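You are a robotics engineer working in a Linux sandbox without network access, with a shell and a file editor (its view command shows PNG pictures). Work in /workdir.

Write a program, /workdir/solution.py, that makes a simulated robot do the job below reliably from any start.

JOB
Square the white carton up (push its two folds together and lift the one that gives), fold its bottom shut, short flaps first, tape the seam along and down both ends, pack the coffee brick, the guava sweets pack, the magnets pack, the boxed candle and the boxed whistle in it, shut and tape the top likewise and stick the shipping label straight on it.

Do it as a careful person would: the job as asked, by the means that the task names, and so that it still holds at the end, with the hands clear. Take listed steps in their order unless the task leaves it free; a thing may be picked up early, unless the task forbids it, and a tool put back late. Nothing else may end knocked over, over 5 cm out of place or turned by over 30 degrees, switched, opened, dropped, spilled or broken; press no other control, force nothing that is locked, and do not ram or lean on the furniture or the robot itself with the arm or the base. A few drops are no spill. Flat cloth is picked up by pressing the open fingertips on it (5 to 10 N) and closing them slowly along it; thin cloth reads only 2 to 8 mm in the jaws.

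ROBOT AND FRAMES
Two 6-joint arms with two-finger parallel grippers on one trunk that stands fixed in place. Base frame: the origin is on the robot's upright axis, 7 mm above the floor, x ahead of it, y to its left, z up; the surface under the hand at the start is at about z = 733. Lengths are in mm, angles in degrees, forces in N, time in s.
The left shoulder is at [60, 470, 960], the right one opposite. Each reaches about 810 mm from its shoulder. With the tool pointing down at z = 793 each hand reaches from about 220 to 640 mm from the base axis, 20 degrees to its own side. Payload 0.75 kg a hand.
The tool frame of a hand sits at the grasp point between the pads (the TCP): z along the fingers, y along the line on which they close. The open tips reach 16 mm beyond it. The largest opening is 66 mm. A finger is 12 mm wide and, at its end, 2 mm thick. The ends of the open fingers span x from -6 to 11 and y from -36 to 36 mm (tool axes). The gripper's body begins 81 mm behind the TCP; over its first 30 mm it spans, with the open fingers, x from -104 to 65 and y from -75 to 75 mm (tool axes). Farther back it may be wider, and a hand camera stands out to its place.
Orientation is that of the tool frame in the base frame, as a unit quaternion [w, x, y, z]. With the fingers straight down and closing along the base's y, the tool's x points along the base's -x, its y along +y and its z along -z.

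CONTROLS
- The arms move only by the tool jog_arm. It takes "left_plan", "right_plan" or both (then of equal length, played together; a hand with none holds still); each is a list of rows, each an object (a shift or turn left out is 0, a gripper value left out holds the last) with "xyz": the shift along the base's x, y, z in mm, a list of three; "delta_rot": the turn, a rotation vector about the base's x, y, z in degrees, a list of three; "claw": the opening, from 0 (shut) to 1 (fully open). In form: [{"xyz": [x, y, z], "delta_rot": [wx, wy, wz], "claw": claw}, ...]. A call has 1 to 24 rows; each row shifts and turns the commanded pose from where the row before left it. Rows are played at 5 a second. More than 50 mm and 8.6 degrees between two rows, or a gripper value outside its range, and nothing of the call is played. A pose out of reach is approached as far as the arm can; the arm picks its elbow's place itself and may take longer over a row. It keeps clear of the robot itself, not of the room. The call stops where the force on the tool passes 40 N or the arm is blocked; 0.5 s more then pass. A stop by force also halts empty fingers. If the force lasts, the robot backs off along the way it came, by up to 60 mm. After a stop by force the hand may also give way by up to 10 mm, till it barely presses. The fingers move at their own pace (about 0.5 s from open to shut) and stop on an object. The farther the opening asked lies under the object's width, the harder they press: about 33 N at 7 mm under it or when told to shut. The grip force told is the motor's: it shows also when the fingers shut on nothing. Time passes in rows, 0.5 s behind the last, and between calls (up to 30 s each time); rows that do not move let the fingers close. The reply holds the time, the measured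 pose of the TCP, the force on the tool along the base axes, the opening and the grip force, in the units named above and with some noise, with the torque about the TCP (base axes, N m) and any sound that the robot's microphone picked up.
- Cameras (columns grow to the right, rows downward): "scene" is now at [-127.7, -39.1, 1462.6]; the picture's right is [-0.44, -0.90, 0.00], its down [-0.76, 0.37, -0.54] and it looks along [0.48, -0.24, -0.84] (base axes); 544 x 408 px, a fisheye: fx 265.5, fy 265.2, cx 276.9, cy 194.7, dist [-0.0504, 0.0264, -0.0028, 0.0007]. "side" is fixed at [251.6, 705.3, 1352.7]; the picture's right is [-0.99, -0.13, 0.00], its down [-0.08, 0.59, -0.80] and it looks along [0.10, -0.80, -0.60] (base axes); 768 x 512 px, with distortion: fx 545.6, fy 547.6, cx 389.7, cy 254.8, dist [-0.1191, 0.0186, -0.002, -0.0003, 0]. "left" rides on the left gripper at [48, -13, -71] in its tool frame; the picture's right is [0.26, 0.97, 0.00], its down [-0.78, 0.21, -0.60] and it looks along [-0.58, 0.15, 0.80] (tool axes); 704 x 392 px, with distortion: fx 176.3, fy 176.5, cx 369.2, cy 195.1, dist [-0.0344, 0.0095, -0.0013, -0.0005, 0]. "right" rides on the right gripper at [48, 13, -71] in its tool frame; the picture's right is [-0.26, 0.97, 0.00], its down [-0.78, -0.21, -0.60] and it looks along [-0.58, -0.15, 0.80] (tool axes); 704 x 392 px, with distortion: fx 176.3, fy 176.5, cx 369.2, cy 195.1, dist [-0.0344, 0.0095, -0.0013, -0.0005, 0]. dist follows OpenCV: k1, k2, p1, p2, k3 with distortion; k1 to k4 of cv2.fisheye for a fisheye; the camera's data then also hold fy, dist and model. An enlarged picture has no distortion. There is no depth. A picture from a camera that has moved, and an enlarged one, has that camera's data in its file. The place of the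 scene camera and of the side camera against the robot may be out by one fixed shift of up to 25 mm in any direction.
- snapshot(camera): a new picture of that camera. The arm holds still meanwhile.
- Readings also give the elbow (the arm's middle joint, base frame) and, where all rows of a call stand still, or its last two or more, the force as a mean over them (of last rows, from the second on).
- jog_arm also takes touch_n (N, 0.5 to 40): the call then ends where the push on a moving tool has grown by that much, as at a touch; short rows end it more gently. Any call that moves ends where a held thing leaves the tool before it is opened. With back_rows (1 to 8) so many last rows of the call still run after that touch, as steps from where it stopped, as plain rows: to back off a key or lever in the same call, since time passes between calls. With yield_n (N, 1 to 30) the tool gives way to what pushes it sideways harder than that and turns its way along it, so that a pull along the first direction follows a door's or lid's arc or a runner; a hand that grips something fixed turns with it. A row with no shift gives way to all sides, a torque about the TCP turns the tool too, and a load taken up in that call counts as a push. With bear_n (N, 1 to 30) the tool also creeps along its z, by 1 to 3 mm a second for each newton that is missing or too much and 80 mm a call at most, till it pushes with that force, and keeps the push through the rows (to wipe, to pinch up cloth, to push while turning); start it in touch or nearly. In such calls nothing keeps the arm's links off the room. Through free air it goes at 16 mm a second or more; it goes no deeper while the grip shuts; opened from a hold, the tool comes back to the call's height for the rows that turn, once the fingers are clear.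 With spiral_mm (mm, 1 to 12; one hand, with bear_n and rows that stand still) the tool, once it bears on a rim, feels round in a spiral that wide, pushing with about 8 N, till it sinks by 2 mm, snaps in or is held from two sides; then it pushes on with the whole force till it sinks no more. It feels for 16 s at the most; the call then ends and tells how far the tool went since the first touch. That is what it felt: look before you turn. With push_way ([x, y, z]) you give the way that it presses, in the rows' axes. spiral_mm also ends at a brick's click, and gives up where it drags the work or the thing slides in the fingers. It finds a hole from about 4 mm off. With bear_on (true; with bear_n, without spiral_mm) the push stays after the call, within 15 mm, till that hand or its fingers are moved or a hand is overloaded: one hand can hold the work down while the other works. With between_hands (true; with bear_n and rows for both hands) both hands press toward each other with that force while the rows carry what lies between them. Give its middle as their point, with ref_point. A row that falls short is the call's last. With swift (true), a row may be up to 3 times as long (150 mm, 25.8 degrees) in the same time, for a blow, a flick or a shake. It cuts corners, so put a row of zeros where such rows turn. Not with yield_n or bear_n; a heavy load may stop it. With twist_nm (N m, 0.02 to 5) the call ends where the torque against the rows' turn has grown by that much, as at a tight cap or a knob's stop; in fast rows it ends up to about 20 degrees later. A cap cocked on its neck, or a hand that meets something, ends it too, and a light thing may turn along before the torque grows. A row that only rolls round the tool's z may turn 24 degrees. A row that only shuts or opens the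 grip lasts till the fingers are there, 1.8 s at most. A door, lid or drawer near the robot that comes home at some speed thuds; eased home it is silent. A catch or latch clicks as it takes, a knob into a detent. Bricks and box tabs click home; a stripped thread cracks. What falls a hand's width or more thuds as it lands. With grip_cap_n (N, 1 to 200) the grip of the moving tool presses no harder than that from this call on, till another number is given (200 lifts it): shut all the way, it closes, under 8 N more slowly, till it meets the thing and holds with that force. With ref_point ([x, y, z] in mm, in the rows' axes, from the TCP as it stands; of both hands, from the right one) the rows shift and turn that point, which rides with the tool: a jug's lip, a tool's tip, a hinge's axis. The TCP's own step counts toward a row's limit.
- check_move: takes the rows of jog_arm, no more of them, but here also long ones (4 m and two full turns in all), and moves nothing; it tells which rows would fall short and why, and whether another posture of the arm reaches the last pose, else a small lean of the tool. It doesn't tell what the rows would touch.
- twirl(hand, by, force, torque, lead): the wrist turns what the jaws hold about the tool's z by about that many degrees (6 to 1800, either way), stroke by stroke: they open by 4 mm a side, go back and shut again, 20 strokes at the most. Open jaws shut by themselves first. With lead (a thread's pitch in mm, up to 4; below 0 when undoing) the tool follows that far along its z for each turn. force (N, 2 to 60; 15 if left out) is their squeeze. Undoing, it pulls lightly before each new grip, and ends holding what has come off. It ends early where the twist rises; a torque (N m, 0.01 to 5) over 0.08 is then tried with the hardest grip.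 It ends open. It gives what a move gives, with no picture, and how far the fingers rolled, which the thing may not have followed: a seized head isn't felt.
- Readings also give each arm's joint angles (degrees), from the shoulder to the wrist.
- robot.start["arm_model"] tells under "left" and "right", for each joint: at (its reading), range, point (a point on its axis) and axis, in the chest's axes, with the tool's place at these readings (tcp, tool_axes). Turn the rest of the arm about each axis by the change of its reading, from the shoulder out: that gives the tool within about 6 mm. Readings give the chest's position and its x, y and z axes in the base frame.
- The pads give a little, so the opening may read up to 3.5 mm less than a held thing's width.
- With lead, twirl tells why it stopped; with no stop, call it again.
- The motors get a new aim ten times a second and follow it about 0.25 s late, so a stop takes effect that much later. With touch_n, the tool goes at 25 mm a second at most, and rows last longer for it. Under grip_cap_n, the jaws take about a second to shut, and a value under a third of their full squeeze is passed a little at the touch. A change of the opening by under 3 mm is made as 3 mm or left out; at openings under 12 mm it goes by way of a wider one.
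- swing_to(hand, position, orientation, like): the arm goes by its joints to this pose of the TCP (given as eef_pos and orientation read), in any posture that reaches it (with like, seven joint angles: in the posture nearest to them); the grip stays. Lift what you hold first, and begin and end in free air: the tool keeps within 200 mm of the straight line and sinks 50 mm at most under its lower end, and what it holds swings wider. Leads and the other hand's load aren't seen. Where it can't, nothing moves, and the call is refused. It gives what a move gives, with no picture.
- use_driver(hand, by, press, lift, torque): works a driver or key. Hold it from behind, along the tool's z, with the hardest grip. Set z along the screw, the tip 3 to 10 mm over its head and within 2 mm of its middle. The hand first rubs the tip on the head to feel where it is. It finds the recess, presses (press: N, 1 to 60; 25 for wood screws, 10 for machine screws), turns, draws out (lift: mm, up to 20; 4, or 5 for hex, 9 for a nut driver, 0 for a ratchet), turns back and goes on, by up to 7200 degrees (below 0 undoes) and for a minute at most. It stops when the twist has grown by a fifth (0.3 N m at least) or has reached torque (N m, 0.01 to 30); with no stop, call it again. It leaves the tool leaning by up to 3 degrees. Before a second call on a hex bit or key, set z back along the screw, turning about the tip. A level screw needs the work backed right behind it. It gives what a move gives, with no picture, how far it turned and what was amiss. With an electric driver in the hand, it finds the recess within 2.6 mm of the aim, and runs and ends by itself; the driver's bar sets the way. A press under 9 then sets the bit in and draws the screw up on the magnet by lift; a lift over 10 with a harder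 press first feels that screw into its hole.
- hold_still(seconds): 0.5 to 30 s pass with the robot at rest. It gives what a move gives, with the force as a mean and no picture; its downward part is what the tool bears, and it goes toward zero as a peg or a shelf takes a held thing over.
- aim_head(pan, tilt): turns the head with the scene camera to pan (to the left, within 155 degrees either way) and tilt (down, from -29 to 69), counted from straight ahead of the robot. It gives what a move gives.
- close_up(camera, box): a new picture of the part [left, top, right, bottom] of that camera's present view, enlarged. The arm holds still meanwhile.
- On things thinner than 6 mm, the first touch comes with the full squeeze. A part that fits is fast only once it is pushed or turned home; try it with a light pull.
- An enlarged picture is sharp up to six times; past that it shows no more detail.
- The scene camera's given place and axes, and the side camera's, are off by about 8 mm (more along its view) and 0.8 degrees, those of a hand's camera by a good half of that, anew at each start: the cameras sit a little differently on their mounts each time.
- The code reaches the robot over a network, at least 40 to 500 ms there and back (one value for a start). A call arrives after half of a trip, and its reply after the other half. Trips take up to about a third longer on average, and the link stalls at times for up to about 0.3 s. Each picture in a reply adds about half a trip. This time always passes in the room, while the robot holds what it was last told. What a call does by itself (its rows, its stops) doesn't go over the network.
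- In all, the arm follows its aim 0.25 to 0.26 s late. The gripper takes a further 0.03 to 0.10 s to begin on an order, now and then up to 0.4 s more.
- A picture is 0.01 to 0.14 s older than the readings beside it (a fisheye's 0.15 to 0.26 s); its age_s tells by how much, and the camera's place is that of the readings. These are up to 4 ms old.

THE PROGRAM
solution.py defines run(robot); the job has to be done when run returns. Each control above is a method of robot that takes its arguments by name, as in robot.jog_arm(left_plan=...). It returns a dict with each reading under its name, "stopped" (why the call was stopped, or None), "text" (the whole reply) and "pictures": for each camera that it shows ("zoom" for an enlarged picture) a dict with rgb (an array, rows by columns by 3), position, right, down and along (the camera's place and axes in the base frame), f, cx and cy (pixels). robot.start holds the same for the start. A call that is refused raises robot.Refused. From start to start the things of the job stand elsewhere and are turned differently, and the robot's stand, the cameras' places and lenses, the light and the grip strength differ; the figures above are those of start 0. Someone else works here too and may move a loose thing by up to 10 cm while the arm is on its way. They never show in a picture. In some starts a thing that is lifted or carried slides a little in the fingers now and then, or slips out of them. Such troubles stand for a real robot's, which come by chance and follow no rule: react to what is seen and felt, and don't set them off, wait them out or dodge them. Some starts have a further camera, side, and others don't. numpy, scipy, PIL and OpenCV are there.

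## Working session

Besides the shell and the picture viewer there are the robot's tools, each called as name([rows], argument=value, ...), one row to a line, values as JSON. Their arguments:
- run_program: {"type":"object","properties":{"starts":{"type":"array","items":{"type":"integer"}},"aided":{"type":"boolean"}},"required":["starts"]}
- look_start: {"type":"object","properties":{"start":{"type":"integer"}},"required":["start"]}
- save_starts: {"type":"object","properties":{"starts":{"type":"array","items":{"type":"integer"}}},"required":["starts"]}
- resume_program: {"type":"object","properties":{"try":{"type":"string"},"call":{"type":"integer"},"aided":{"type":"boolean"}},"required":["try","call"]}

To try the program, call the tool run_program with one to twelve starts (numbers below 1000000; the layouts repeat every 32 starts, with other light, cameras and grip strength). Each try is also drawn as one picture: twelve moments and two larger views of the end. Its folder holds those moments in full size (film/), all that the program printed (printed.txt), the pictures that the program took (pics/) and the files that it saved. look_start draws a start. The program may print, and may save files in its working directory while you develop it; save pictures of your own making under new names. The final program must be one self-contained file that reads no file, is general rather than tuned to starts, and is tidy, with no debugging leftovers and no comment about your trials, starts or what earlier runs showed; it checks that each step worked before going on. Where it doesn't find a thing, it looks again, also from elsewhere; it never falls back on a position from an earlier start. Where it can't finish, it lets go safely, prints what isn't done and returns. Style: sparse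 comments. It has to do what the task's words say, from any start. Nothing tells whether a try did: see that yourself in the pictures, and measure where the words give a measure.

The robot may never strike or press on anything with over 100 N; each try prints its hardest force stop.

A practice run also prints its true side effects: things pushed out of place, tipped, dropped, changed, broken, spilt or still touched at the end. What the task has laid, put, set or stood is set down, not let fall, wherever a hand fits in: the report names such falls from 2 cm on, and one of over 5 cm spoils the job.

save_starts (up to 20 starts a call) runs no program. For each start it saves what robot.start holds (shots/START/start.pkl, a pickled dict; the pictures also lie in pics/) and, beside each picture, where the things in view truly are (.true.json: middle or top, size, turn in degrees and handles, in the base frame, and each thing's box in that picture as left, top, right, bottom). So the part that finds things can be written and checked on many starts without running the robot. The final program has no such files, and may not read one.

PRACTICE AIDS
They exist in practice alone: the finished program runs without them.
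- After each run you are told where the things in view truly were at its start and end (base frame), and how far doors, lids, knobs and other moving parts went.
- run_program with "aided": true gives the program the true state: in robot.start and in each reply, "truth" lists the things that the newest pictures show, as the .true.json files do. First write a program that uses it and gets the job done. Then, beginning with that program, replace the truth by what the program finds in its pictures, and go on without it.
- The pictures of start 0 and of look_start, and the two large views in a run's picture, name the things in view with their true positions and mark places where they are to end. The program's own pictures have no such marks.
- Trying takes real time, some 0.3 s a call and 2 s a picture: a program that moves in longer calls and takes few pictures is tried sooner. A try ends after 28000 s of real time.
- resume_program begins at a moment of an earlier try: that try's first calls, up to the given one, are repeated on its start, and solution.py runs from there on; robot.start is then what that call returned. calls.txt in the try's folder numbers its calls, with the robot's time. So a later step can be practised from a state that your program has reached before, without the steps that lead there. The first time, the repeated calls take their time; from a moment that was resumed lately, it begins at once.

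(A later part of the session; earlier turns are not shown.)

```bash
cd /workdir && diff -ru src_backup_2 src; ls; wc -l src/*.py
```

```text
diff -ru src_backup_2/m_job.py src/m_job.py
--- src_backup_2/m_job.py	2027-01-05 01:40:48.464734401 +0000
+++ src/m_job.py	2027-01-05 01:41:11.709862237 +0000
@@ -22,6 +22,11 @@
     def gun_held(self):
         return any(arm.load for arm in self.body.arms)
 
+    @property
+    def packer(self):
+        """The left hand does most of the packing, unless the table ends short of its side."""
+        return self.body.arms[int(self.inland(vec(420, 230, 0)) < 0)]
+
     def furniture(self):
         return [(pose([600, 0, self.table - 50]), vec(1200, 2000, 100)), self.platform, *ARM_BASES]
 
diff -ru src_backup_2/s_pack.py src/s_pack.py
--- src_backup_2/s_pack.py	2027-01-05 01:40:48.464765761 +0000
+++ src/s_pack.py	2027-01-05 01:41:11.711373448 +0000
@@ -131,7 +131,7 @@
 
     foot, fingers = spread(size + 12), spread(vec(40, size[1] + 50, 0))
     room = np.min([gaps(foot, 0, solid + keep_free), gaps(fingers, 0, solid), job.inland(foot) - 6], (0, 2))
-    outward = poses[:, :3, 3] - job.body.left.shoulder
+    outward = poses[:, :3, 3] - job.packer.shoulder
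     scores = np.minimum(room, 12) - np.abs(wrap(heading(poses[:, :3, 0].T) - heading(outward.T), 180)) / 30 - norm(outward[:, :2] - [270, -50], axis=1) / 25
     return [poses[k] for k in np.argsort(-scores) if room[k] > 0]
 
@@ -195,18 +195,18 @@
 
 
 def move_aside(job, name, C, ways, keep_free):
-    """Sets a thing down outside these boxes: where it can be packed from, or else where the left hand gets it."""
+    """Sets a thing down outside these boxes: where it can be packed from, or else where the packing hand gets it."""
     place, size = job.things[name]
     boxes = job.room(name)[1:]
     if not any(ways_to_lift(job, (place, size), job.body.arms, boxes)):
         return drag_thing(job, name)
 
     def nearer(T):
-        return np.diff(norm([T[:3, 3], place[:3, 3]] - job.body.left.shoulder, axis=1)) > 40
+        return np.diff(norm([T[:3, 3], place[:3, 3]] - job.packer.shoulder, axis=1)) > 40
 
     later = job.room("carton", name)[1:] + carton_boxes(C)
     carton = [(T, s + 20) for T, s in carton_boxes(job.carton, job.upper, job.lower, job.skew)]
-    on_table = free_spots(job, name, range(250, 620, 15), range(-200, 560, 15), job.table, keep_free + carton)
+    on_table = free_spots(job, name, range(250, 680, 15), job.packer.side * np.arange(-200, 760, 15), job.table, keep_free + carton)
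     ready = (T for T in on_table[::len(on_table) // 150 + 1] if packing_plan(job, name, T, ways, later))
     handy = [T for T in on_table[:60:5] if nearer(T) or distance_between((place, size), keep_free + carton) < 0]
     between_hands = partial(free_spots, job, name, range(250, 400, 30), range(-75, 91, 30))
@@ -225,9 +225,14 @@
     return False
 
 
+def packing_places(job):
+    """Where the carton stands for the packing hand, and for the other one."""
+    return [job.places["packing"], job.places["work"]][::job.packer.side]
+
+
 def make_room(job):
     """Moves the things that lie in the way of the work, or that could not be got at later."""
-    C, W = [carton_pose(x, y, job.table + UPRIGHT, head) for x, y, head in (job.places["packing"], job.places["work"])]
+    C, W = [carton_pose(x, y, job.table + UPRIGHT, head) for x, y, head in packing_places(job)]
     area = squaring_area(job, job.places["squaring"])
     area += [patch(job, job.places["work"], 300, 230), patch(job, job.places["packing"], 310, 290, (0, -10))]
     ways = {name: ways_into_carton(job, name, C) for name in SLOTS}
@@ -235,7 +240,7 @@
     def misplaced(name):
         thing, others = job.things[name], job.room("carton", name)[1:]
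         return distance_between(thing, area) < 0 or not (
-            any(ways_to_lift(job, thing, [job.body.left], others + carton_boxes(C)))
+            any(ways_to_lift(job, thing, [job.packer], others + carton_boxes(C)))
             or any(packing_plan(job, name, thing[0], ways_into_carton(job, name, T), others + carton_boxes(T)) for T in (C, W)))
 
     for _ in range(12):
diff -ru src_backup_2/u_main.py src/u_main.py
--- src_backup_2/u_main.py	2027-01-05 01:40:48.464852251 +0000
+++ src/u_main.py	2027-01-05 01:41:11.711622069 +0000
@@ -53,10 +53,9 @@
 
 
 def fill(job):
-    """What only the right hand reaches is packed with the carton on that side."""
-    for place in "packing", "work", "packing":
+    for place in (packing_places(job) * 2)[:3]:
         if left_to_pack(job):
-            bring(job, drag_open_carton, job.places[place], 35)
+            bring(job, drag_open_carton, place, 35)
         for _ in range(15):
             if not (left_to_pack(job) and pack_one(job)):
                 break
exp
final_v1.py
old
pics
runs
shots
solution.py
src
src_backup_1
src_backup_2
start0
tools
view
   133 src/a_geometry.py
   303 src/b_arm.py
    82 src/c_camera.py
   158 src/d_calib.py
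   214 src/e_room.py
   166 src/f_fit.py
   172 src/g_sight.py
    54 src/l_places.py
   264 src/m_job.py
   108 src/n_square.py
   189 src/o_carry.py
   115 src/p_flaps.py
   345 src/r_tape.py
   275 src/s_pack.py
   100 src/t_label.py
   146 src/u_main.py
  2824 total
```

```bash
cd /workdir && cat src/l_places.py src/m_job.py
```

```text
# ---------------------------------------------------------------- where the work is done

TAPING_SHIFT = vec(6, -20, 0)


def patch(job, place, length, depth, middle=(0, 0)):
    """A box on the table, around or beside the carton's place (x, y, heading)."""
    return carton_pose(*place[:2], job.table + 15, place[2]) @ pose([*middle, 0]), vec(length, depth, 400)


def distance_between(box, boxes):
    T, size = box
    grid = [np.linspace(-s / 2, s / 2, int(s / 12) + 2) for s in size[:2]]
    return gaps(apply(T, list(itertools.product(*grid, [0]))), 0, boxes).min()


def squaring_area(job, place):
    """What the flat carton sweeps on its way to a place, and the room for the fingers at its folds."""
    return ([patch(job, at, 420, 274) for at in np.linspace(place_of(job.carton), place, 4)[1:-1]]
            + [patch(job, place, 440, 294), patch(job, place, 540, 80, (-10, 0))])


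def taping_area(job, place):
    return [patch(job, place, 250, 180), patch(job, place, 110, 80, (-175, 0))]


def choose_places(job):
    """The arms serve the carton only near these places; of them the ones with most room are taken."""
    fixtures = job.fixtures()

    def footing(place, length, depth):
        T, size = patch(job, place, length, depth)
        return min(job.inland(apply(T, box_corners(size))).min(), 0)

    def for_squaring(place):
        area = squaring_area(job, place)
        room = min(distance_between(box, area) for box in fixtures)
        moves = sum(distance_between(box, area) < 0 for box in job.things.values())
        return min(room, 8) + 2 * min(room, 0) + footing(place, 480, 40) - 3 * moves - distance_from(job.carton, place) / 25

    def for_work(place):
        room = min(distance_between(box, taping_area(job, place)) for box in fixtures)
        return min(room, 30) + min(room, 12) + footing(place, 220, 150) - abs(place[0] - 365) / 8 - abs(place[1] + 140) / 5

    def for_packing(place):
        room = min(distance_between(box, [patch(job, place, 250, 180)]) for box in fixtures)
        return min(room, 60) + footing(place, 240, 200) - abs(place[0] - 335) / 5

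    grid = itertools.product
    job.places = {
        "squaring": max([(least + more, y, head) for (least, head), more, y in
                         grid([(378, 74), (366, 78), (384, 82), (404, 86)], (0, 15, 30, 50), range(-160, 21, 20))], key=for_squaring),
        "work": max([(x, y, 108 + (y + 140) / 7) for x, y in grid(range(315, 396, 10), range(-170, -104, 10))], key=for_work),
        "packing": max([(x, 15 + (x - 335) * 0.6, 97) for x in range(315, 396, 10)], key=for_packing)}
# ---------------------------------------------------------------- what is known of the work

CAMERAS = "scene", "left", "right"


class Job:
    def __init__(self, body, table):
        self.body, self.table = body, table
        self.top = self.carton = self.gun = self.gun_home = self.label = self.label_grip = self.carried = None
        self.skew, self.upper, self.lower = FLAT, np.zeros(4), np.zeros(4)
        self.things, self.packed, self.places = {}, {}, {}
        self.platform, self.leaflet, self.overview, self.missed = PLATFORM, [], [], []
        self.tape_laid = self.label_laid = False
        self.leeway = np.inf

    @property
    def lid(self):
        """The frame of the shut upper face: x to the left end, y toward the robot."""
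        return self.carton @ pose([0, 0, HALF_HEIGHT + BOARD / 2])

    @property
    def gun_held(self):
        return any(arm.load for arm in self.body.arms)

    @property
    def packer(self):
        """The left hand does most of the packing, unless the table ends short of its side."""
        return self.body.arms[int(self.inland(vec(420, 230, 0)) < 0)]

    def furniture(self):
        return [(pose([600, 0, self.table - 50]), vec(1200, 2000, 100)), self.platform, *ARM_BASES]

    def fixtures(self, *without):
        boxes = list(self.leaflet)
        if self.label is not None and "label" not in without:
            boxes.append((self.label @ pose([14, 0, -37]), vec(144, 120, 76)))
        if self.gun is not None and not self.gun_held and "tape gun" not in without:
            boxes += [(self.gun @ pose(middle), vec(*size)) for middle, size in GUN_BOXES]
        return boxes

    def room(self, *without):
        boxes = self.furniture() + self.fixtures(*without) + [box for name, box in self.things.items() if name not in without]
        if self.carton is not None and "carton" not in without:
            boxes += carton_boxes(self.carton, self.upper, self.lower, self.skew)
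        return boxes

    def inland(self, points):
        """How far these points lie within the table's edge."""
        return (self.top[1] / 2 - np.abs(apply(inv(self.top[0]), points)[..., :2])).min(-1)

    def fly(self, *goals, without=()):
        """Takes arms to (arm, joints or the poses to follow next, opening) through free air."""
        goals = [(arm, entry(arm, to) if isinstance(to, list) else to, width) for arm, to, width in goals]
        for arm, q, _ in goals:
            if q is None:
                raise Failed(f"the {arm.name} arm does not reach")
        if goals:
            self.overview = []
            travel(self.body, self.room(*without), *goals)

    def park(self, *arms):
        self.fly(*[(arm, PARKED, OPENING) for arm in arms or self.body.arms if joint_distance(arm.aim, PARKED) > 10 and not len(arm.held)])

    def peer(self):
        """Holds the free hands high over the table, from where their cameras see behind the carton."""
        with suppress(Failed):
            self.fly(*[(arm, [pose([460, 150 * arm.side, self.table + 330], pointing(-38 * arm.side, 80))], OPENING)
                       for arm in self.body.arms if not len(arm.held)])

    def look(self, camera, name=None, points=None):
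        """A picture, enlarged around the points if they are far, with all that may hide the named thing in it."""
        body = self.body
        wide = points is None or camera != "scene" and norm(points.mean(0) - getattr(body, camera).pose[:3, 3]) < 180
        picture = body.snapshot(camera) if wide else body.close_up(camera, points)
        picture.balanced = np.float32(picture.rgb * body.balance[camera])
        centres, radii = zip(*[arm_spheres(arm, arm.q, arm.width, bare=True) for arm in body.arms])
        picture.spheres = np.hstack(centres)[0], np.hstack(radii)
        picture.boxes = [(self.platform[0], self.platform[1] + 4)] + (self.room(name)[2:] if name else [])
        return picture

    def whole_table(self):
        self.overview = self.overview or [self.look("scene", None, part + self.table * Z) for part in TABLE_PARTS]
        return self.overview

    def likely(self, name, height, outlines, turns, pictures):
        plan = Plan(self.table + height, cell=4.0)
        alike = [box for other, box in self.things.items() if other != name and THINGS[other][1] in outlines]
        free = np.minimum(self.inland(plan.points) + 25, gaps(plan.points, 0, self.fixtures(name) + alike)) > 12
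        return candidates(pictures, plan, outlines, turns, 3, free)

    def seek(self, name, span, refine, expected, guesses=None, hands=(), solids=None):
        """What refine(pictures, pose) finds at the expected pose, or else at one of the guesses for the whole table.

        Given its solids, the thing is also sought as it might have fallen."""
        def closely(T, cameras, least=23, refine=refine, span=span):
            result = refine([self.look(camera, name, apply(T, span)) for camera in cameras], T)
            if sure(*result[-2:], least):
                yield result

        def widely(stance, cameras):
            stance()
            return self.whole_table() + [self.look(camera) for camera in cameras[1:]]

        def sightings():
            if expected is not None:
                yield from closely(expected, ["scene"] + [arm.name for arm in hands], 14)
            for stance, cameras in ((self.park, CAMERAS[:1]), (self.park, CAMERAS), (self.peer, CAMERAS)) if guesses else ():
                for T in guesses(widely(stance, cameras)) + [expected] * (expected is not None):
                    yield from closely(T, cameras)
            if guesses and solids:
                fallen = partial(fit_fallen, solids=solids, table=self.table, rests=self.room(name))
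                for T in self.likely(name, 25, {solids[0].colour: circle(0, 0, 30)}, [0], widely(self.park, CAMERAS)):
                    yield from closely(T, CAMERAS, refine=fallen, span=box_corners([2.2, 2.2, 0.6]) * span.max())

        fair = []
        for *state, found, seen in sightings():
            fair.append((found / seen, state))
            if found > 0.64 * seen:
                break
        if not fair:
            raise Failed(f"the {name} is not to be seen")
        return max(fair, key=lambda sighting: sighting[0])[1]

    def see_carton(self, *hands, anywhere=False, by=fit_carton):
        def refine(pictures, C):
            return by(pictures, C, *shape)

        def guesses(pictures):
            if self.carton is None:
                outline = {"white": rectangle((414, 270))}
                return [T @ pose(R=rx(-90)) for T in self.likely("carton", 7, outline, range(45, 136, 5), pictures)]
            C, *shape[:], _, _ = search_carton(pictures, self.carton, self.skew, self.upper, self.lower)
            return [C]

        if self.carton is not None:
            self.carton, self.skew, self.upper, self.lower = seated(self.table, self.carton, self.skew, self.upper, self.lower)
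        shape = [self.skew, self.upper, self.lower]
        boxes = carton_boxes(np.eye(4), self.upper, self.lower, self.skew)
        if anywhere or by is not fit_carton:
            boxes += carton_boxes(np.eye(4), skew=50 * anywhere)
        span = np.vstack([apply(T, box_corners(size + 50)) for T, size in boxes])
        self.carton, self.skew, self.upper, self.lower = self.seek("carton", span, refine, self.carton, anywhere and guesses, hands)
        return self.carton

    def see_gun(self, *hands, anywhere=False):
        def guesses(pictures):
            parts = {"red": rectangle((136, 40), (-88, -17)), "not wood": circle(36, 8, 64)}
            return [shifted(T, -32 * Z) for T in self.likely("tape gun", 32, parts, range(0, 360, 10), pictures)]

        def refine(pictures, T):
            if self.lies_flat(T):
                return fit_pose(pictures, levelled(T, self.table), GUN_SOLIDS, on_table(12, 6))
            return fit_pose(pictures, T, GUN_SOLIDS, [6] * 6)

        self.gun, = self.seek("tape gun", GUN_SPAN, refine, self.gun, anywhere and guesses, hands, GUN_SOLIDS)
        return self.gun

    def lies_flat(self, T, height=0):
        return norm(offset(T, levelled(T, self.table + height))) < 12

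    def see_label(self, *hands, anywhere=False):
        def guesses(pictures):
            feeder = {"black": rectangle((200, 140))}
            return [T @ pose([-20, 0, 37]) for T in self.likely("label", 38, feeder, range(-60, 61, 10), pictures)]

        refine = partial(fit_pose, solids=LABEL_SOLIDS, spread=on_table(14, 10))
        self.label, = self.seek("label", box_corners([220, 190, 0]), refine, self.label, anywhere and guesses, hands)
        return self.label

    def see_thing(self, name, *hands, anywhere=False):
        place, size = self.things.get(name, (None, vec(*THINGS[name][0])))
        solids = [block(size, THINGS[name][1], piece=12)]

        def refine(pictures, T):
            ground = levelled(T, self.table + 10 * self.over_carton(T))
            either = size[2] > size[1] + 5 or anywhere and size[1] > size[2] + 5
            sides = [pose(size[2] / 2 * Z), pose(size[1] / 2 * Z, rx(90))][:1 + either]
            fits = [fit_pose(pictures, ground @ pose(R=rz(turn)) @ side, solids, on_table(10, 14), inv(side))
                    for side in sides for turn in (0, -35, 35, 90)[:1 + 3 * anywhere]]
            if not self.lies_flat(T, size[2] / 2):
                fits.append(fit_pose(pictures, T, solids, [6] * 6))
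            return max(fits, key=lambda fit: merit(fit) - fit[0][2, 3] / 6 + min(lowest([(fit[0], size)]), self.table - 5))

        guesses = partial(self.likely, name, size[2] / 2, {solids[0].colour: rectangle(size + 20)}, range(0, 180, 15))
        if anywhere and place is not None and place[2, 2] < cos(12):  # one picture does not tell how a thing leans
            place = None
        T, = self.seek(name, box_corners([180, 180, 40]), refine, place, anywhere and guesses, hands, solids)
        self.things[name] = face_up(T, size)
        return self.things[name]

    def shows_colour(self, name, arm):
        """Whether a thing is where it was put, for places too dark and narrow to see its edges."""
        place, size = self.things[name]
        pictures = [self.look(camera, name, apply(place, box_corners(size + 80))) for camera in ("scene", arm.name)]
        shown, seen = colour_at(pictures, apply(place, Plan(size[2] / 2, -size[:2] / 2, size[:2] / 2).points), THINGS[name][1])
        return shown.sum() >= 0.08 * seen.sum()

    def over_carton(self, T, margin=0):
        extent = (207, np.inf, 135) if self.skew > 75 else (HALF_LENGTH, HALF_WIDTH, HALF_HEIGHT)
        return np.all(np.abs(apply(inv(self.carton), T[:3, 3])) + margin < extent)

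    def see_held(self, name, arm, grip):
        """The grip that the hand truly has on a thing."""
        size = self.things[name][1]
        askew = np.clip(3 * (arm.width - size[1]), 1.5, 14)
        refine = partial(fit_pose, solids=[block(size, THINGS[name][1], piece=12)], spread=(7, 1.5, 6, askew, 12, askew), pivot=grip)
        T, = self.seek(name, box_corners(size + 70), refine, arm.pose @ inv(grip), hands=[arm])
        return inv(T) @ arm.pose

    def see_held_gun(self, arm, grip, sags=(0,)):
        def refine(pictures, T):
            pivot = grip @ pose([3.5, 0, 6.6])
            slips = [pose(out * Z, ry(-sag)) for sag in sags for out in (0, 18)[:len(sags)]]
            return best_fit(fit_pose(pictures, T @ pivot @ slip @ inv(pivot), GUN_SOLIDS, (6, 6, 6, 3, 6, 4), pivot) for slip in slips)

        T, = self.seek("tape gun", GUN_SPAN, refine, arm.pose @ inv(grip))
        return inv(T) @ arm.pose

    def see_held_label(self):
        """Finds the grip on the label as it will be once that lies flat."""
        pinch, right, grip = pose(LABEL_PINCH), self.body.right, self.label_grip

        def refine(pictures, hanging):
            def model(x, droop=LABEL_DROOP):
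                return [right.pose @ inv(grip) @ pinch @ pose(x[:3], rz(x[3]) @ ry(droop + x[4]) @ rx(x[5])) @ inv(pinch)]
            x, found, seen = fit(pictures, LABEL_SOLIDS, model, (5, 10, 2, 8, 8, 2))
            return model(x * [1, 1, 0, 1, 0, 0], 0)[0], found, seen

        T, = self.seek("label", box_corners([170, 150, 70]) - 35 * Z, refine, right.pose @ inv(grip))
        self.label_grip = inv(T) @ right.pose
        return self.label_grip

    def see_stuck_label(self):
        """White on white, its edges are sure to show only where they cross the tape."""
        def refine(pictures, T):
            T, found, seen = fit_pose(pictures, T, [block(LABEL_SIZE, "white", piece=8)], on_table(10, 8))
            return T, found, seen / 2

        T, = self.seek("label", box_corners([220, 190, 0]), refine, self.lid @ pose(LABEL_SPOT + Z))
        return inv(self.lid) @ T

    def survey(self):
        wide = self.look("scene")
        self.platform = find_platform(self.whole_table())
        self.top = find_table(wide, self.table)
        self.leaflet = find_leaflet(wide, self.top[0])
        for see in self.sightings():
            see(anywhere=True)
        self.gun_home = self.gun

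    def sightings(self):
        yield partial(self.see_carton, by=fit_flaps)
        if self.label_grip is None:
            yield self.see_label
        if not self.gun_held:
            yield self.see_gun
        yield from [partial(self.see_thing, name) for name in THINGS if name not in self.packed]

    def look_round(self):
        """What is hidden is taken to lie where it was last seen."""
        for see in self.sightings():
            with suppress(Failed):
                see(anywhere=True)
            self.park()
```

```bash
cd /workdir && cat tools/final.py && cat tools/dryall.py && cat src/u_main.py src/o_carry.py src/n_square.py
```

```text
# strips the dev calls and writes the final solution.py
import glob,re
src='\n\n'.join(open(f).read() for f in sorted(glob.glob('/workdir/src/*.py')))
src=re.sub(r'^ +(log|keep|shot|trace_\w+)\(.*\n','',src,flags=re.M)
compile(src,'solution.py','exec'); open('/workdir/solution.py','w').write(src); print(src.count('\n'),'lines')
import os; os.environ['OMP_NUM_THREADS']=os.environ['OPENBLAS_NUM_THREADS']='1'
exec(open('/workdir/tools/load.py').read()); exec(open('/workdir/tools/fake.py').read())
J=pickle.load(open('/workdir/shots/jobs.pkl','rb')); V='-v' in sys.argv
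def mk(s):
    global SPY
    SPY=Fake(); SPY.T={}; _LOG.clear(); b=Body(type('R',(),{'start':start(s%32)}))
    for a in b.arms: a.aim=PARKED
    b.call('x'); job=Job(b,0); vars(job).update(pickle.loads(pickle.dumps(J[s%32])))
    if s>31:
        r=np.random.default_rng(s); d=ST.get(s%1024,0*Z)+r.normal(size=3)*[3,3,0]; M=pose(d,rz(r.normal()*.4))
        job.table+=d[2]; job.top=(M@job.top[0],job.top[1]); job.leaflet=[(M@T,z) for T,z in job.leaflet]; job.things={n:(M@T,z) for n,(T,z) in job.things.items()}
        for k in 'carton gun gun_home label'.split(): setattr(job,k,M@getattr(job,k))
        for a in b.arms: a.error=r.normal(size=6)*[.9,.3,.5,2.5,1.4,2.3]
        b.call('x')
        for n in r.choice(list(job.things),int(os.environ.get('MOVE',0))):
            for _ in range(20):
                T,z=job.things[n]; T=nudged(T,np.r_[rz(r.uniform(0,360))@X*r.uniform(40,100),0,0,r.normal()*10])
                if distance_between((T,z),job.room(n)[2:]+[patch(job,place_of(job.carton),420,274)])>8 and job.inland(apply(T,box_corners(z))).min()>10 and T[0,3]>235 and min(norm((T[:3,3]-a.shoulder)[:2]) for a in b.arms)<720: job.things[n]=T,z; break
    choose_places(job); return job
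ST=pickle.load(open('/workdir/shots/stands.pkl','rb')); ST[78]=vec(-41,-59,0)
def one(s):
    job=mk(s); t0=time.time(); out=''
    for name,f in list(zip('survey room square stand fold1 tape1 flip pack fold2 tape2 label tidy'.split(),STEPS.values()))[1:int(os.environ.get('STOP',99))]:
        n=len(_LOG); t1=time.time()
        try: f(job)
        except Exception as e:
            fr=[x for x in traceback.extract_tb(e.__traceback__)[1:] if not isinstance(e,Failed) or x.filename[13:14]>'m']; out+=f' FAIL {name}: {e!r} '+'>'.join(f'{x.name}:{x.lineno}' for x in fr[-3:]); break
        finally:
            low=[float(re.search(r'\) (-?[\d.]+) \(',l)[1]) for l in _LOG[n:] if 'easiest' in l]; k=sum('aside' in l for l in _LOG[n:])
            if low and min(low)<-2: out+=' %s%.0f'%(name,min(low))
            if any('plan drag' in l for l in _LOG[n:]): out+=' drag'
            if os.environ.get('SHOW'): out+=''.join(' '+l.split(os.environ['SHOW'])[1].strip() for l in _LOG[n:] if os.environ['SHOW'] in l)
            if k and V: out+=f' {name}+{k}'
            if time.time()-t1>15: out+=' %s %.0fs'%(name,time.time()-t1)
    return f'{s}: {SPY.n}c'+out+''.join(l[l.index(' ['):] for l in _LOG if 'plan left' in l and '[]' not in l)+V*('\n'+str(job.places)+'\n'+'\n'.join(l for l in _LOG if 'easiest' in l or 'plan' in l))
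import re,multiprocessing
if __name__=='__main__':
    with multiprocessing.Pool(2) as P:
        for r in P.imap(one,[int(a) for a in sys.argv[1:] if a!='-v'] or range(32)): print(r,end='; ',flush=True)
# ---------------------------------------------------------------- the job


def survey(job):
    job.survey()
    choose_places(job)


def open_carton(job):
    if lying(job.carton) and (abs(job.skew) > 12 or max(job.upper[0], job.lower[0]) < 20):
        bring(job, slide_carton, job.places["squaring"], 16)
        square_up(job)


def stand_up(job):
    open_carton(job)
    if lying(job.carton):
        lift_carton(job, job.places["work"])


def shut_flaps(job):
    work = job.places["work"]
    if job.lower.any() and job.upper.max() < 15:
        bring(job, drag_open_carton, work, 14)
    if job.upper.min() < CREASED:
        return_gun(job)
        bring(job, lift_carton, work, 32)
        fold_flaps(job)
    if distance_from(job.carton, work + TAPING_SHIFT) > min(55, job.leeway):
        return_gun(job)
        bring(job, slide_carton, work, 22)


def tape_seam(job):
    left, right = job.body.arms
    if not job.tape_laid:
        if not job.gun_held:
            ready_gun(job, 70)
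        shut_flaps(job)
        if not job.gun_held:
            pick_gun(job)
        if right.load and right.width > DEEP_WIDTH:
            pass_gun(job)
        if left.load:
            take_gun_deep(job)
        lay_tape(job)
        job.tape_laid = True
    return_gun(job)
    face_ends(job)
    taped, job.tape_laid = seam_is_taped(job), False
    if not taped:
        raise Failed("the tape does not cover the seam and both ends")


def fill(job):
    for place in (packing_places(job) * 2)[:3]:
        if left_to_pack(job):
            bring(job, drag_open_carton, place, 35)
        for _ in range(15):
            if not (left_to_pack(job) and pack_one(job)):
                break
    if left_to_pack(job):
        name = left_to_pack(job)[0]
        drag_thing(job, name)  # so that the next try finds it handier
        raise Failed(f"no hand can take the {name} to the carton")


def stick_label(job):
    if job.label_grip is None:
        take_label(job)
    if not job.label_laid:
        lay_label(job)
    press_label(job)
    job.park()
    label = job.see_stuck_label()
    if abs(heading(label[:3, 0])) > 12 or abs(label[1, 3]) + LABEL_SIZE[1] / 2 > HALF_WIDTH + 3:
        raise Failed("the label does not lie straight on the lid")


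def tidy_up(job):
    return_gun(job)
    ready_gun(job, 35)
    job.park()


STEPS = {"find the things": survey, "make room": make_room, "square the carton up": open_carton, "stand it up": stand_up,
         "fold its bottom shut": shut_flaps, "tape its bottom": tape_seam, "turn it over": turn_over, "pack it": fill,
         "fold its top shut": shut_flaps, "tape its top": tape_seam, "stick the label on": stick_label, "put the tape gun back": tidy_up}


def let_go(job):
    """Frees the hands that hold nothing aloft, and backs them off."""
    body = job.body
    body.call("hold_still", seconds=1)
    for arm in body.arms:
        if arm.opening > 0 or arm.width < 6 and (job.label_grip is None or job.label_laid):
            arm.held, arm.load, arm.bends = Arm.held, None, Arm.bends
        if not len(arm.held) and joint_distance(arm.aim, PARKED) > 10:
            body.grip(arm, 55 if 1 < arm.width < 6 else min(arm.width + 12, OPENING))
            any(succeeds(partial(body.line, arm, T, step=12)) for T in (backed(arm.target, 60), shifted(arm.target, 60 * Z)))


def recover(job):
    let_go(job)
    with suppress(Failed):
        job.see_carton(by=fit_flaps)
    if job.carried and len(job.carried[1].held):
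        put(job, *job.carried, job.things[job.carried[0]][0], 70)
    job.carried = None
    job.park()
    job.look_round()


def attempt(job, step, tries=12):
    for k in range(tries):
        job.leeway = 14 if k % 3 == 2 else np.inf  # how far off its place the carton may stay
        try:
            if k:
                recover(job)
            if k % 4 == 3:  # a fresh grip may do better
                return_gun(job)
            return step(job)
        except Exception:
            log("TROUBLE", *last_trouble())
            if k == tries - 1:
                raise


def give_up(job):
    for action in (recover, return_gun, let_go, Job.park):
        with suppress(Exception):
            action(job)


def run(robot):
    job, to_do = None, list(STEPS)
    try:
        body = Body(robot)
        job = Job(body, calibrate(body))
        while to_do:
            attempt(job, STEPS[to_do[0]])
            del to_do[0]
    except Exception as trouble:
        if job:
            give_up(job)
        print(f"Not done: {', '.join(to_do)} ({trouble}).")
# ---------------------------------------------------------------- moving the carton

LYING, STANDING, UPRIGHT = HALF_WIDTH + BOARD / 2, HALF_HEIGHT + FLAP, HALF_HEIGHT + BOARD / 2


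def carton_pose(x, y, z, head, roll=0):
    return pose([x, y, z], rz(head) @ rx(roll))


def place_of(C):
    return vec(*C[:2, 3], heading(C[:3, 0]))


def moved_to(C, place):
    return pose([*place[:2], C[2, 3]], rz(place[2] - heading(C[:3, 0])) @ C[:3, :3])


def distance_from(C, place):
    return norm(offset(C, moved_to(C, place)) * [1, 1, 0, 0, 0, 4])


def wall_grip(C, side, spot, turn, off=0):
    """Both fingertips on an end wall. They hold only when the fingers are nearly square to it."""
    R = C[:3, :3] @ rx(turn) @ axes(-side * X, -side * Y)
    return fingertip(apply(C, [side * (HALF_LENGTH + BOARD + off), *spot]), R @ ry(-9 * R[2, 0]))


def carry_course(table, start, goal):
    height = table + 215 if start[4] != goal[4] else goal[2] + 20
    corners = [start, [*start[:2], height, *start[3:]], [*goal[:2], height, *goal[3:]], goal + 15 * np.eye(5)[2], goal]
    course = [start]
    for a, b, pace in zip(corners, np.array(corners[1:]), (1, 1.4, 1, 0.25)):
        course += list(np.linspace(a, b, int(max(norm((b - a)[:3]) / 16, norm((b - a)[3:]) / 5) / pace) + 2)[1:])
    return [carton_pose(*state) for state in course]


def carry(job, goal, spot, opening):
    """Lifts the carton by its end walls and sets it down at goal (x, y, z, heading, roll)."""
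    body, C = job.body, job.carton

    def plan():
        return carry_course(job.table, vec(*C[:3, 3], heading(C[:3, 0]), 90 * round(C[2, 1])), vec(*goal))

    def both(poses, offs=None):
        body.play(*[stroke(a, [wall_grip(T, a.side, spot, turns[a], off) for T in poses for off in offs or [0]],
                           push=None if offs else [pushing(-11 * a.side * T[:3, 0]) for T in poses]) for a in body.arms], learn=False)

    course, turns, entries = plan(), {}, []
    for arm in body.arms:
        def way(turn):
            return [wall_grip(C, arm.side, spot, turn, 30)] + [wall_grip(T, arm.side, spot, turn) for T in course[::-3][::-1]]
        (turns[arm],), q = easiest(arm, way, [range(0, 360, 15)], job.room("carton"), opening)
        entries.append((arm, q, opening))
    job.fly(*entries)
    C = job.see_carton()
    course = plan()
    both([C], (30, 30))
    body.settle(*body.arms, within=2.5)
    both([C], (24, 18, 12, 8, 4, 0))
    both([C] + course)
    job.carton = course[-1]
    both(course[-1:], (0, 5, 12, 20, 30))
    if lying(job.see_carton(anywhere=True, by=search_carton)) != lying(course[-1]):
        raise Failed("the carton did not turn with the hands")


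def lift_carton(job, place):
    """Sets the carton on end; if it lies, with its creased flap up."""
    x, y, head = place
    if lying(job.carton):
        carry(job, [x, y, job.table + STANDING, head - 2, -180 * job.lower.any()], (4, 0), OPENING)
    else:
        carry(job, [x, y, job.carton[2, 3], head, 0], (0, 10), 50)


def turn_over(job):
    x, y, head = job.places["packing"]
    if not lying(job.carton) and not job.lower.any():
        bring(job, slide_carton, job.places["work"] + TAPING_SHIFT, 55)
        carry(job, [x, y, job.table + LYING, head, -90], (-40, 5), 50)
    if lying(job.carton):
        bring(job, slide_carton, job.places["packing"], 70)
        carry(job, [x + 10, y, job.table + (STANDING if job.lower.any() else UPRIGHT), head, -180], (-40, -26), 50)
    if not job.lower.any():
        raise Failed("the carton does not stand on its bottom")


def rim_pinch(side, lean, turn, height=0):
    """The fingers on either face of an upright long flap, from above and clear of the short one."""
    along = min(100, HALF_LENGTH - 30 * sin(lean) / cos(lean))
    return fingertip([side * along, side * HALF_WIDTH, STANDING - 24 + height], ry(side * lean) @ rz(turn) @ DOWN)


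def drag_open_carton(job, place):
    body, C = job.body, job.carton
    holds, entries = {}, []
    for arm in body.arms:
        def way(*hold):
            pinch = rim_pinch(arm.side, *hold)
            return from_above(C @ pinch, 50) + from_above(moved_to(C, place) @ pinch, 55)[::-1]
        hold, q = easiest(arm, way, [(15, 30, 45, 58), (0, 180)], job.room("carton"), 50)
        holds[arm] = partial(rim_pinch, arm.side, *hold)
        entries.append((arm, q, 50))
    job.fly(*entries)
    C = job.see_carton()
    course = [C] + between(C, moved_to(C, place), 8, 1.5)
    body.lines(*[(a, C @ holds[a]()) for a in body.arms], step=12)
    body.play(*[Stroke(a, [a.aim] * 4, 0) for a in body.arms], learn=False, grip_cap_n=200)
    if min(a.width for a in body.arms) < 1:
        raise Failed("a hand missed the carton's flap")
    body.play(*[stroke(a, [T @ holds[a]() for T in course]) for a in body.arms], learn=False)
    job.carton = course[-1]
    body.play(*[Stroke(a, [a.aim] * 3, 50) for a in body.arms], learn=False)
    body.lines(*[(a, job.carton @ holds[a](55)) for a in body.arms], step=15)


def press_and_slide(body, ways, force):
    """Each arm's way leads down onto a thing, along the table and up again."""
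    body.play(*[stroke(a, between(a.target, shifted(w[1], 15 * Z), 12) + through(from_above(w[1], 15), 4)) for a, w in ways.items()], learn=False)
    body.play(*[Stroke(a, [a.aim] * 2, push=pushing(-force * Z)) for a in ways])
    goals = {a: nudged(a.pose, offset(w[1], w[2])) for a, w in ways.items()}
    for _ in range(4):
        short = {a: offset(a.pose, goals[a]) * [1, 1, 0, 0, 0, 1] for a in ways}
        rows = int(max(map(norm, short.values())) / 7 + 0.5)
        paths = {a: a.track([nudged(a.target, short[a] * k) for k in np.linspace(0, 1, rows + 1)]) for a in ways}
        if not rows or any(path is None for path in paths.values()):
            break
        body.play(*[Stroke(a, paths[a], push=pushing(-force * Z)) for a in ways])
    body.lines(*[(a, w[3]) for a, w in ways.items()])


def slide_carton(job, place):
    """The hands press on the flat or the shut carton and take it along. It takes both to turn it."""
    body, C = job.body, job.carton
    flat, boxes = job.skew > 45, job.room("carton")[1:]
    top = job.table + 10 if flat else C[2, 3] + (LYING if lying(C) else UPRIGHT)
    force, half, turns, rise = (12, 170, range(0, 360, 45), 45) if flat else (10 + 6 * job.lower.any(), 100, (0, 180), 85)

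    def way(goal, along, turn, lean):
        press = fingertip([along, 0, 0], rz(turn) @ ry(lean) @ DOWN)
        start, end = [carton_pose(*at[:2], top, at[2]) @ press for at in (place_of(C), goal)]
        return from_above(start, rise) + from_above(end, rise)[::-1]

    def ways_for(arm, goal, spots):
        return [(score - abs(choice[1] - spots[0]) / 15, arm, choice, q)
                for score, choice, q in ranked(arm, way, ([goal], spots, turns, (-10, 10)), boxes, OPENING)]

    def worth(ways):
        spheres = [arm_spheres(arm, q, OPENING) for _, arm, _, q in ways]
        return min([way[0] for way in ways] + [gap_between(*pair)[0] - 15 for pair in itertools.combinations(spheres, 2)], default=-99)

    def turning_to(x, y, _):
        return itertools.product(*[ways_for(a, (x, y, place[2]), a.side * half * vec(0.8, 1)) for a in body.arms])

    def shifting_to(x, y, _):
        return ([way] for a in body.arms for way in ways_for(a, (x, y, here[2]), (0, -40, 40, -80, 80)))

    def plans():
        if abs(place[2] - here[2]) > 2:
            yield turning_to(*place)
        if abs(place[2] - here[2]) > 5 and not flat:
            yield turning_to(*here)
            yield shifting_to(job.places["work"][0] - 10, -70, 0)
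        yield shifting_to(*place)
        yield shifting_to(*(here + place) / 2)

    here = place_of(C)
    ways = next((ways for ways in (max(plan, key=worth, default=[]) for plan in plans()) if worth(ways) > -16 + 7 * len(ways)), None)
    if not ways:
        raise NoWay("no hand reaches to slide the carton")
    log("plan slide", [(w[1].name, round(w[0]), w[2]) for w in ways])
    entries = {arm: q for _, arm, _, q in ways}
    job.fly(*[(a, entries.get(a, PARKED), OPENING) for a in body.arms])
    C = job.see_carton()
    body.lines(*[(arm, way(*choice)[0]) for _, arm, choice, _ in ways])
    body.settle(*entries, within=2.5)
    press_and_slide(body, {arm: way(*choice) for _, arm, choice, _ in ways}, force)
    job.carton = moved_to(C, ways[0][2][0])


def bring(job, move, place, within):
    with suppress(NoWay):
        for _ in range(4):
            if distance_from(job.carton, place) <= min(within, job.leeway):
                return
            move(job, place)
            job.see_carton(anywhere=True)
    if distance_from(job.carton, place) > 2 * within:
        raise Failed("the carton does not come to its place")
# ---------------------------------------------------------------- squaring the carton up

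FLAT = 88.0


def ground_frame(C, skew):
    """The middle of the wall that a lying carton rests on: x away from the robot, y to the left."""
    return C @ pose(hinge(1, 1, skew)[:3, 3] * [1, 1, 0] + BOARD / 2 * Y, np.stack([-Z, X, -Y], 1))


def fold_pin(y, z, lean=26):
    """The shut left fingers at the left fold."""
    return pose([0, y, z], rx(-lean) @ rz(-90) @ DOWN) @ pose([1.5, 0, -TIP])


def fold_hook(y, z):
    """The outer finger of the open right hand."""
    return fingertip([0, y, z], rx(22) @ DOWN, -33)


def tip_on_fold(angle):
    return fold_hook(-120 - 174 * cos(angle), 3.5 + 174 * sin(angle))


def astride_fold(angle, off=0):
    return fold_hook(-124 - off - 174 * cos(angle) + np.interp(angle, [2, 70, 90], [22, 7, 0]), max(4, 174 * sin(angle) - 19))


def lock_push(head, pitch, roll, height, fold, off=0):
    """The shut left fingers on the left bottom flap of the lying carton."""
    point = apply(inv(ground_frame(np.eye(4), 0)), on_flap(0, fold, (off, -height, 72)))
    return fingertip(point, pointing(-head - (95 - fold) / 95 * (80 - head) / 2, pitch, roll))


LOCK_CHOICES = (40, 55, 70), (5, 20, 35), (-90, -60, -30, 0, 30, 60, 90), (-55, -25, 15)


def square_up(job):
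    """Opens the flat carton, and creases its left bottom flap, which then keeps it square."""
    body, (left, right) = job.body, job.body.arms
    F = ground_frame(job.carton, job.skew)

    def pressure(angle, force):
        return force * F[:3, :3] @ vec(0, cos(angle), -sin(angle))

    def swing_up(way, start, end, rows, force):
        angles = np.linspace(start, end, rows)
        forces = [pressure(a * (0.415 if way is tip_on_fold else 1), force) for a in angles]
        strokes = [stroke(right, [F @ way(a) for a in angles], push=[pushing(f, (3, -33, TIP)) for f in forces])]
        pins = [fold_pin(120, pin_height + np.interp(a, [78, 88], [0, 26]), np.interp(a, [45, 75, 88], [26, 35, 52])) for a in angles]
        strokes.append(stroke(left, [F @ T for T in pins], push=[pushing(f * [-1, -1, 0] - (10 if end < 20 else 4) * Z) for f in forces]))
        body.play(*strokes)
        trace_square(job, F, end, tips())

    def tips():
        return apply(inv(F) @ left.pose, [-1.5, 0, TIP]), apply(inv(F) @ right.pose, [3.3, -33, TIP])

    job.fly((left, [F @ fold_pin(132, 60), F @ fold_pin(116, 0)], 0),
            (right, [F @ T for T in (fold_hook(-325, 60 + 174 * cos(job.skew)), tip_on_fold(2), tip_on_fold(70), astride_fold(97))], OPENING))
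    F = ground_frame(job.see_carton(), job.skew)
    body.lines((left, F @ fold_pin(134, 20)), (right, F @ fold_hook(-303, 18)), step=12)
    body.lines((left, F @ fold_pin(134, 7)), (right, F @ fold_hook(-303, 5)), step=4)
    body.touch_down(left, right)
    pin, hook = tips()
    F, pin_height = shifted(F, (hook[2] - 0.7) * Z), pin[2] - hook[2] + 0.7
    log("touch", pin[2], hook[2])
    body.lines((left, F @ fold_pin(134, pin_height)), (right, F @ fold_hook(-303, 8.5)), step=3, learn=False)
    body.settle(right, within=1)
    F = F @ pose([0, tips()[1][1] + 294, 0])
    body.line(left, F @ fold_pin(116, pin_height), step=4, push=pushing(pressure(0, -7) - 5 * Z))
    if job.skew > 75:
        for stage in (1.6, 1.6, 2, 17), (1.6, 14, 6, 17), (14, 35, 6, 10):
            swing_up(tip_on_fold, *stage)
        if norm(np.subtract(*tips())) < 381:
            raise Failed("the carton's fold slipped off the finger")
        swing_up(tip_on_fold, 35, 72, 8, 6)
        down = zip(np.linspace(70, 15, 10), np.linspace(0, -20, 10))
        body.play(stroke(right, [F @ shifted(tip_on_fold(angle), off * Y) for angle, off in down]), learn=False)
        body.line(right, F @ astride_fold(14, 45), F @ astride_fold(12, 25), step=8)
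    body.line(right, F @ astride_fold(12), step=5, learn=False)
    for stage in (12, 45, 10, 3), (45, 68, 7, 4), (68, 97, 11, 12), (97, 92, 3, 18):
        swing_up(astride_fold, *stage)
    body.line(left, F @ fold_pin(140, 45, 52), F @ fold_pin(185, 110, 40))
    job.carton, job.skew = F @ inv(ground_frame(np.eye(4), 0)), 0
    F = ground_frame(job.see_carton(), job.skew)
    if abs(job.skew) > 7:
        raise Failed("the carton did not come square")
    for _ in range(3):
        if job.upper[0] < 40:
            lock_square(job)
    body.line(right, F @ shifted(astride_fold(91), vec(0, -10, 15)), F @ shifted(astride_fold(91), vec(0, -40, 60)), step=10)
    job.see_carton()
    if abs(job.skew) > 12:
        raise Failed("the carton did not stay square")


def lock_square(job):
    body, left = job.body, job.body.left
    F, boxes = ground_frame(job.carton, job.skew), carton_boxes(job.carton)
    choice, q = easiest(left, lambda *c: [F @ lock_push(*c, *at) for at in ((0, 30), (0,), (45,), (90,))], LOCK_CHOICES,
                        job.room("carton") + boxes[:1] + boxes[2:], 0)
    job.fly((left, q, 0))
    body.line(left, F @ lock_push(*choice, 0, 10))
    body.play(stroke(left, [F @ lock_push(*choice, fold) for fold in np.linspace(0, 90, 22)]), learn=False)
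    trace_flaps(job, "lock")
    body.play(stroke(left, [F @ lock_push(*choice, fold, off) for fold, off in np.linspace((86, 8), (0, 30), 16)]), learn=False)
    job.upper[0] = 42
    job.see_carton()
```

```bash
cd /workdir && sed -i "s#glob.glob('/workdir/src/\*.py')#glob.glob('/workdir/%s/*.py' % (sys.argv[1:] or ['src'])[0])#; s/import glob,re/import glob,re,sys/" tools/final.py && python3 tools/final.py src_backup_2 && cp solution.py final_v2.py && grep -nE "\b(log|keep|shot|trace_\w+|truth|pickle|open)\(" solution.py; python3 -c "
import solution; print('ok')"; python3 -m pyflakes solution.py 2>&1 | head; head -30 solution.py
```

```text
2821 lines
543:    light = np.log(view.astype(np.float32).sum(2) + 10)
988:    light = np.log(strips + 0.15)
ok
python3.13: No module named pyflakes
"""Square up, tape, pack, close and label a carton with two soft arms. Units: mm, degrees, N."""
import itertools
from contextlib import suppress
from functools import partial

import cv2
import numpy as np
from scipy.ndimage import map_coordinates
from scipy.optimize import least_squares
from scipy.spatial.transform import Rotation

# ---------------------------------------------------------------- geometry

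X, Y, Z = np.eye(3)
DOWN = np.diag([-1.0, 1.0, -1.0])
norm = np.linalg.norm


class Failed(Exception):
    pass


class NoWay(Failed):
    """A move that was not begun, for want of reach or room."""


def succeeds(action):
    with suppress(Failed):
        action()
        return True
```

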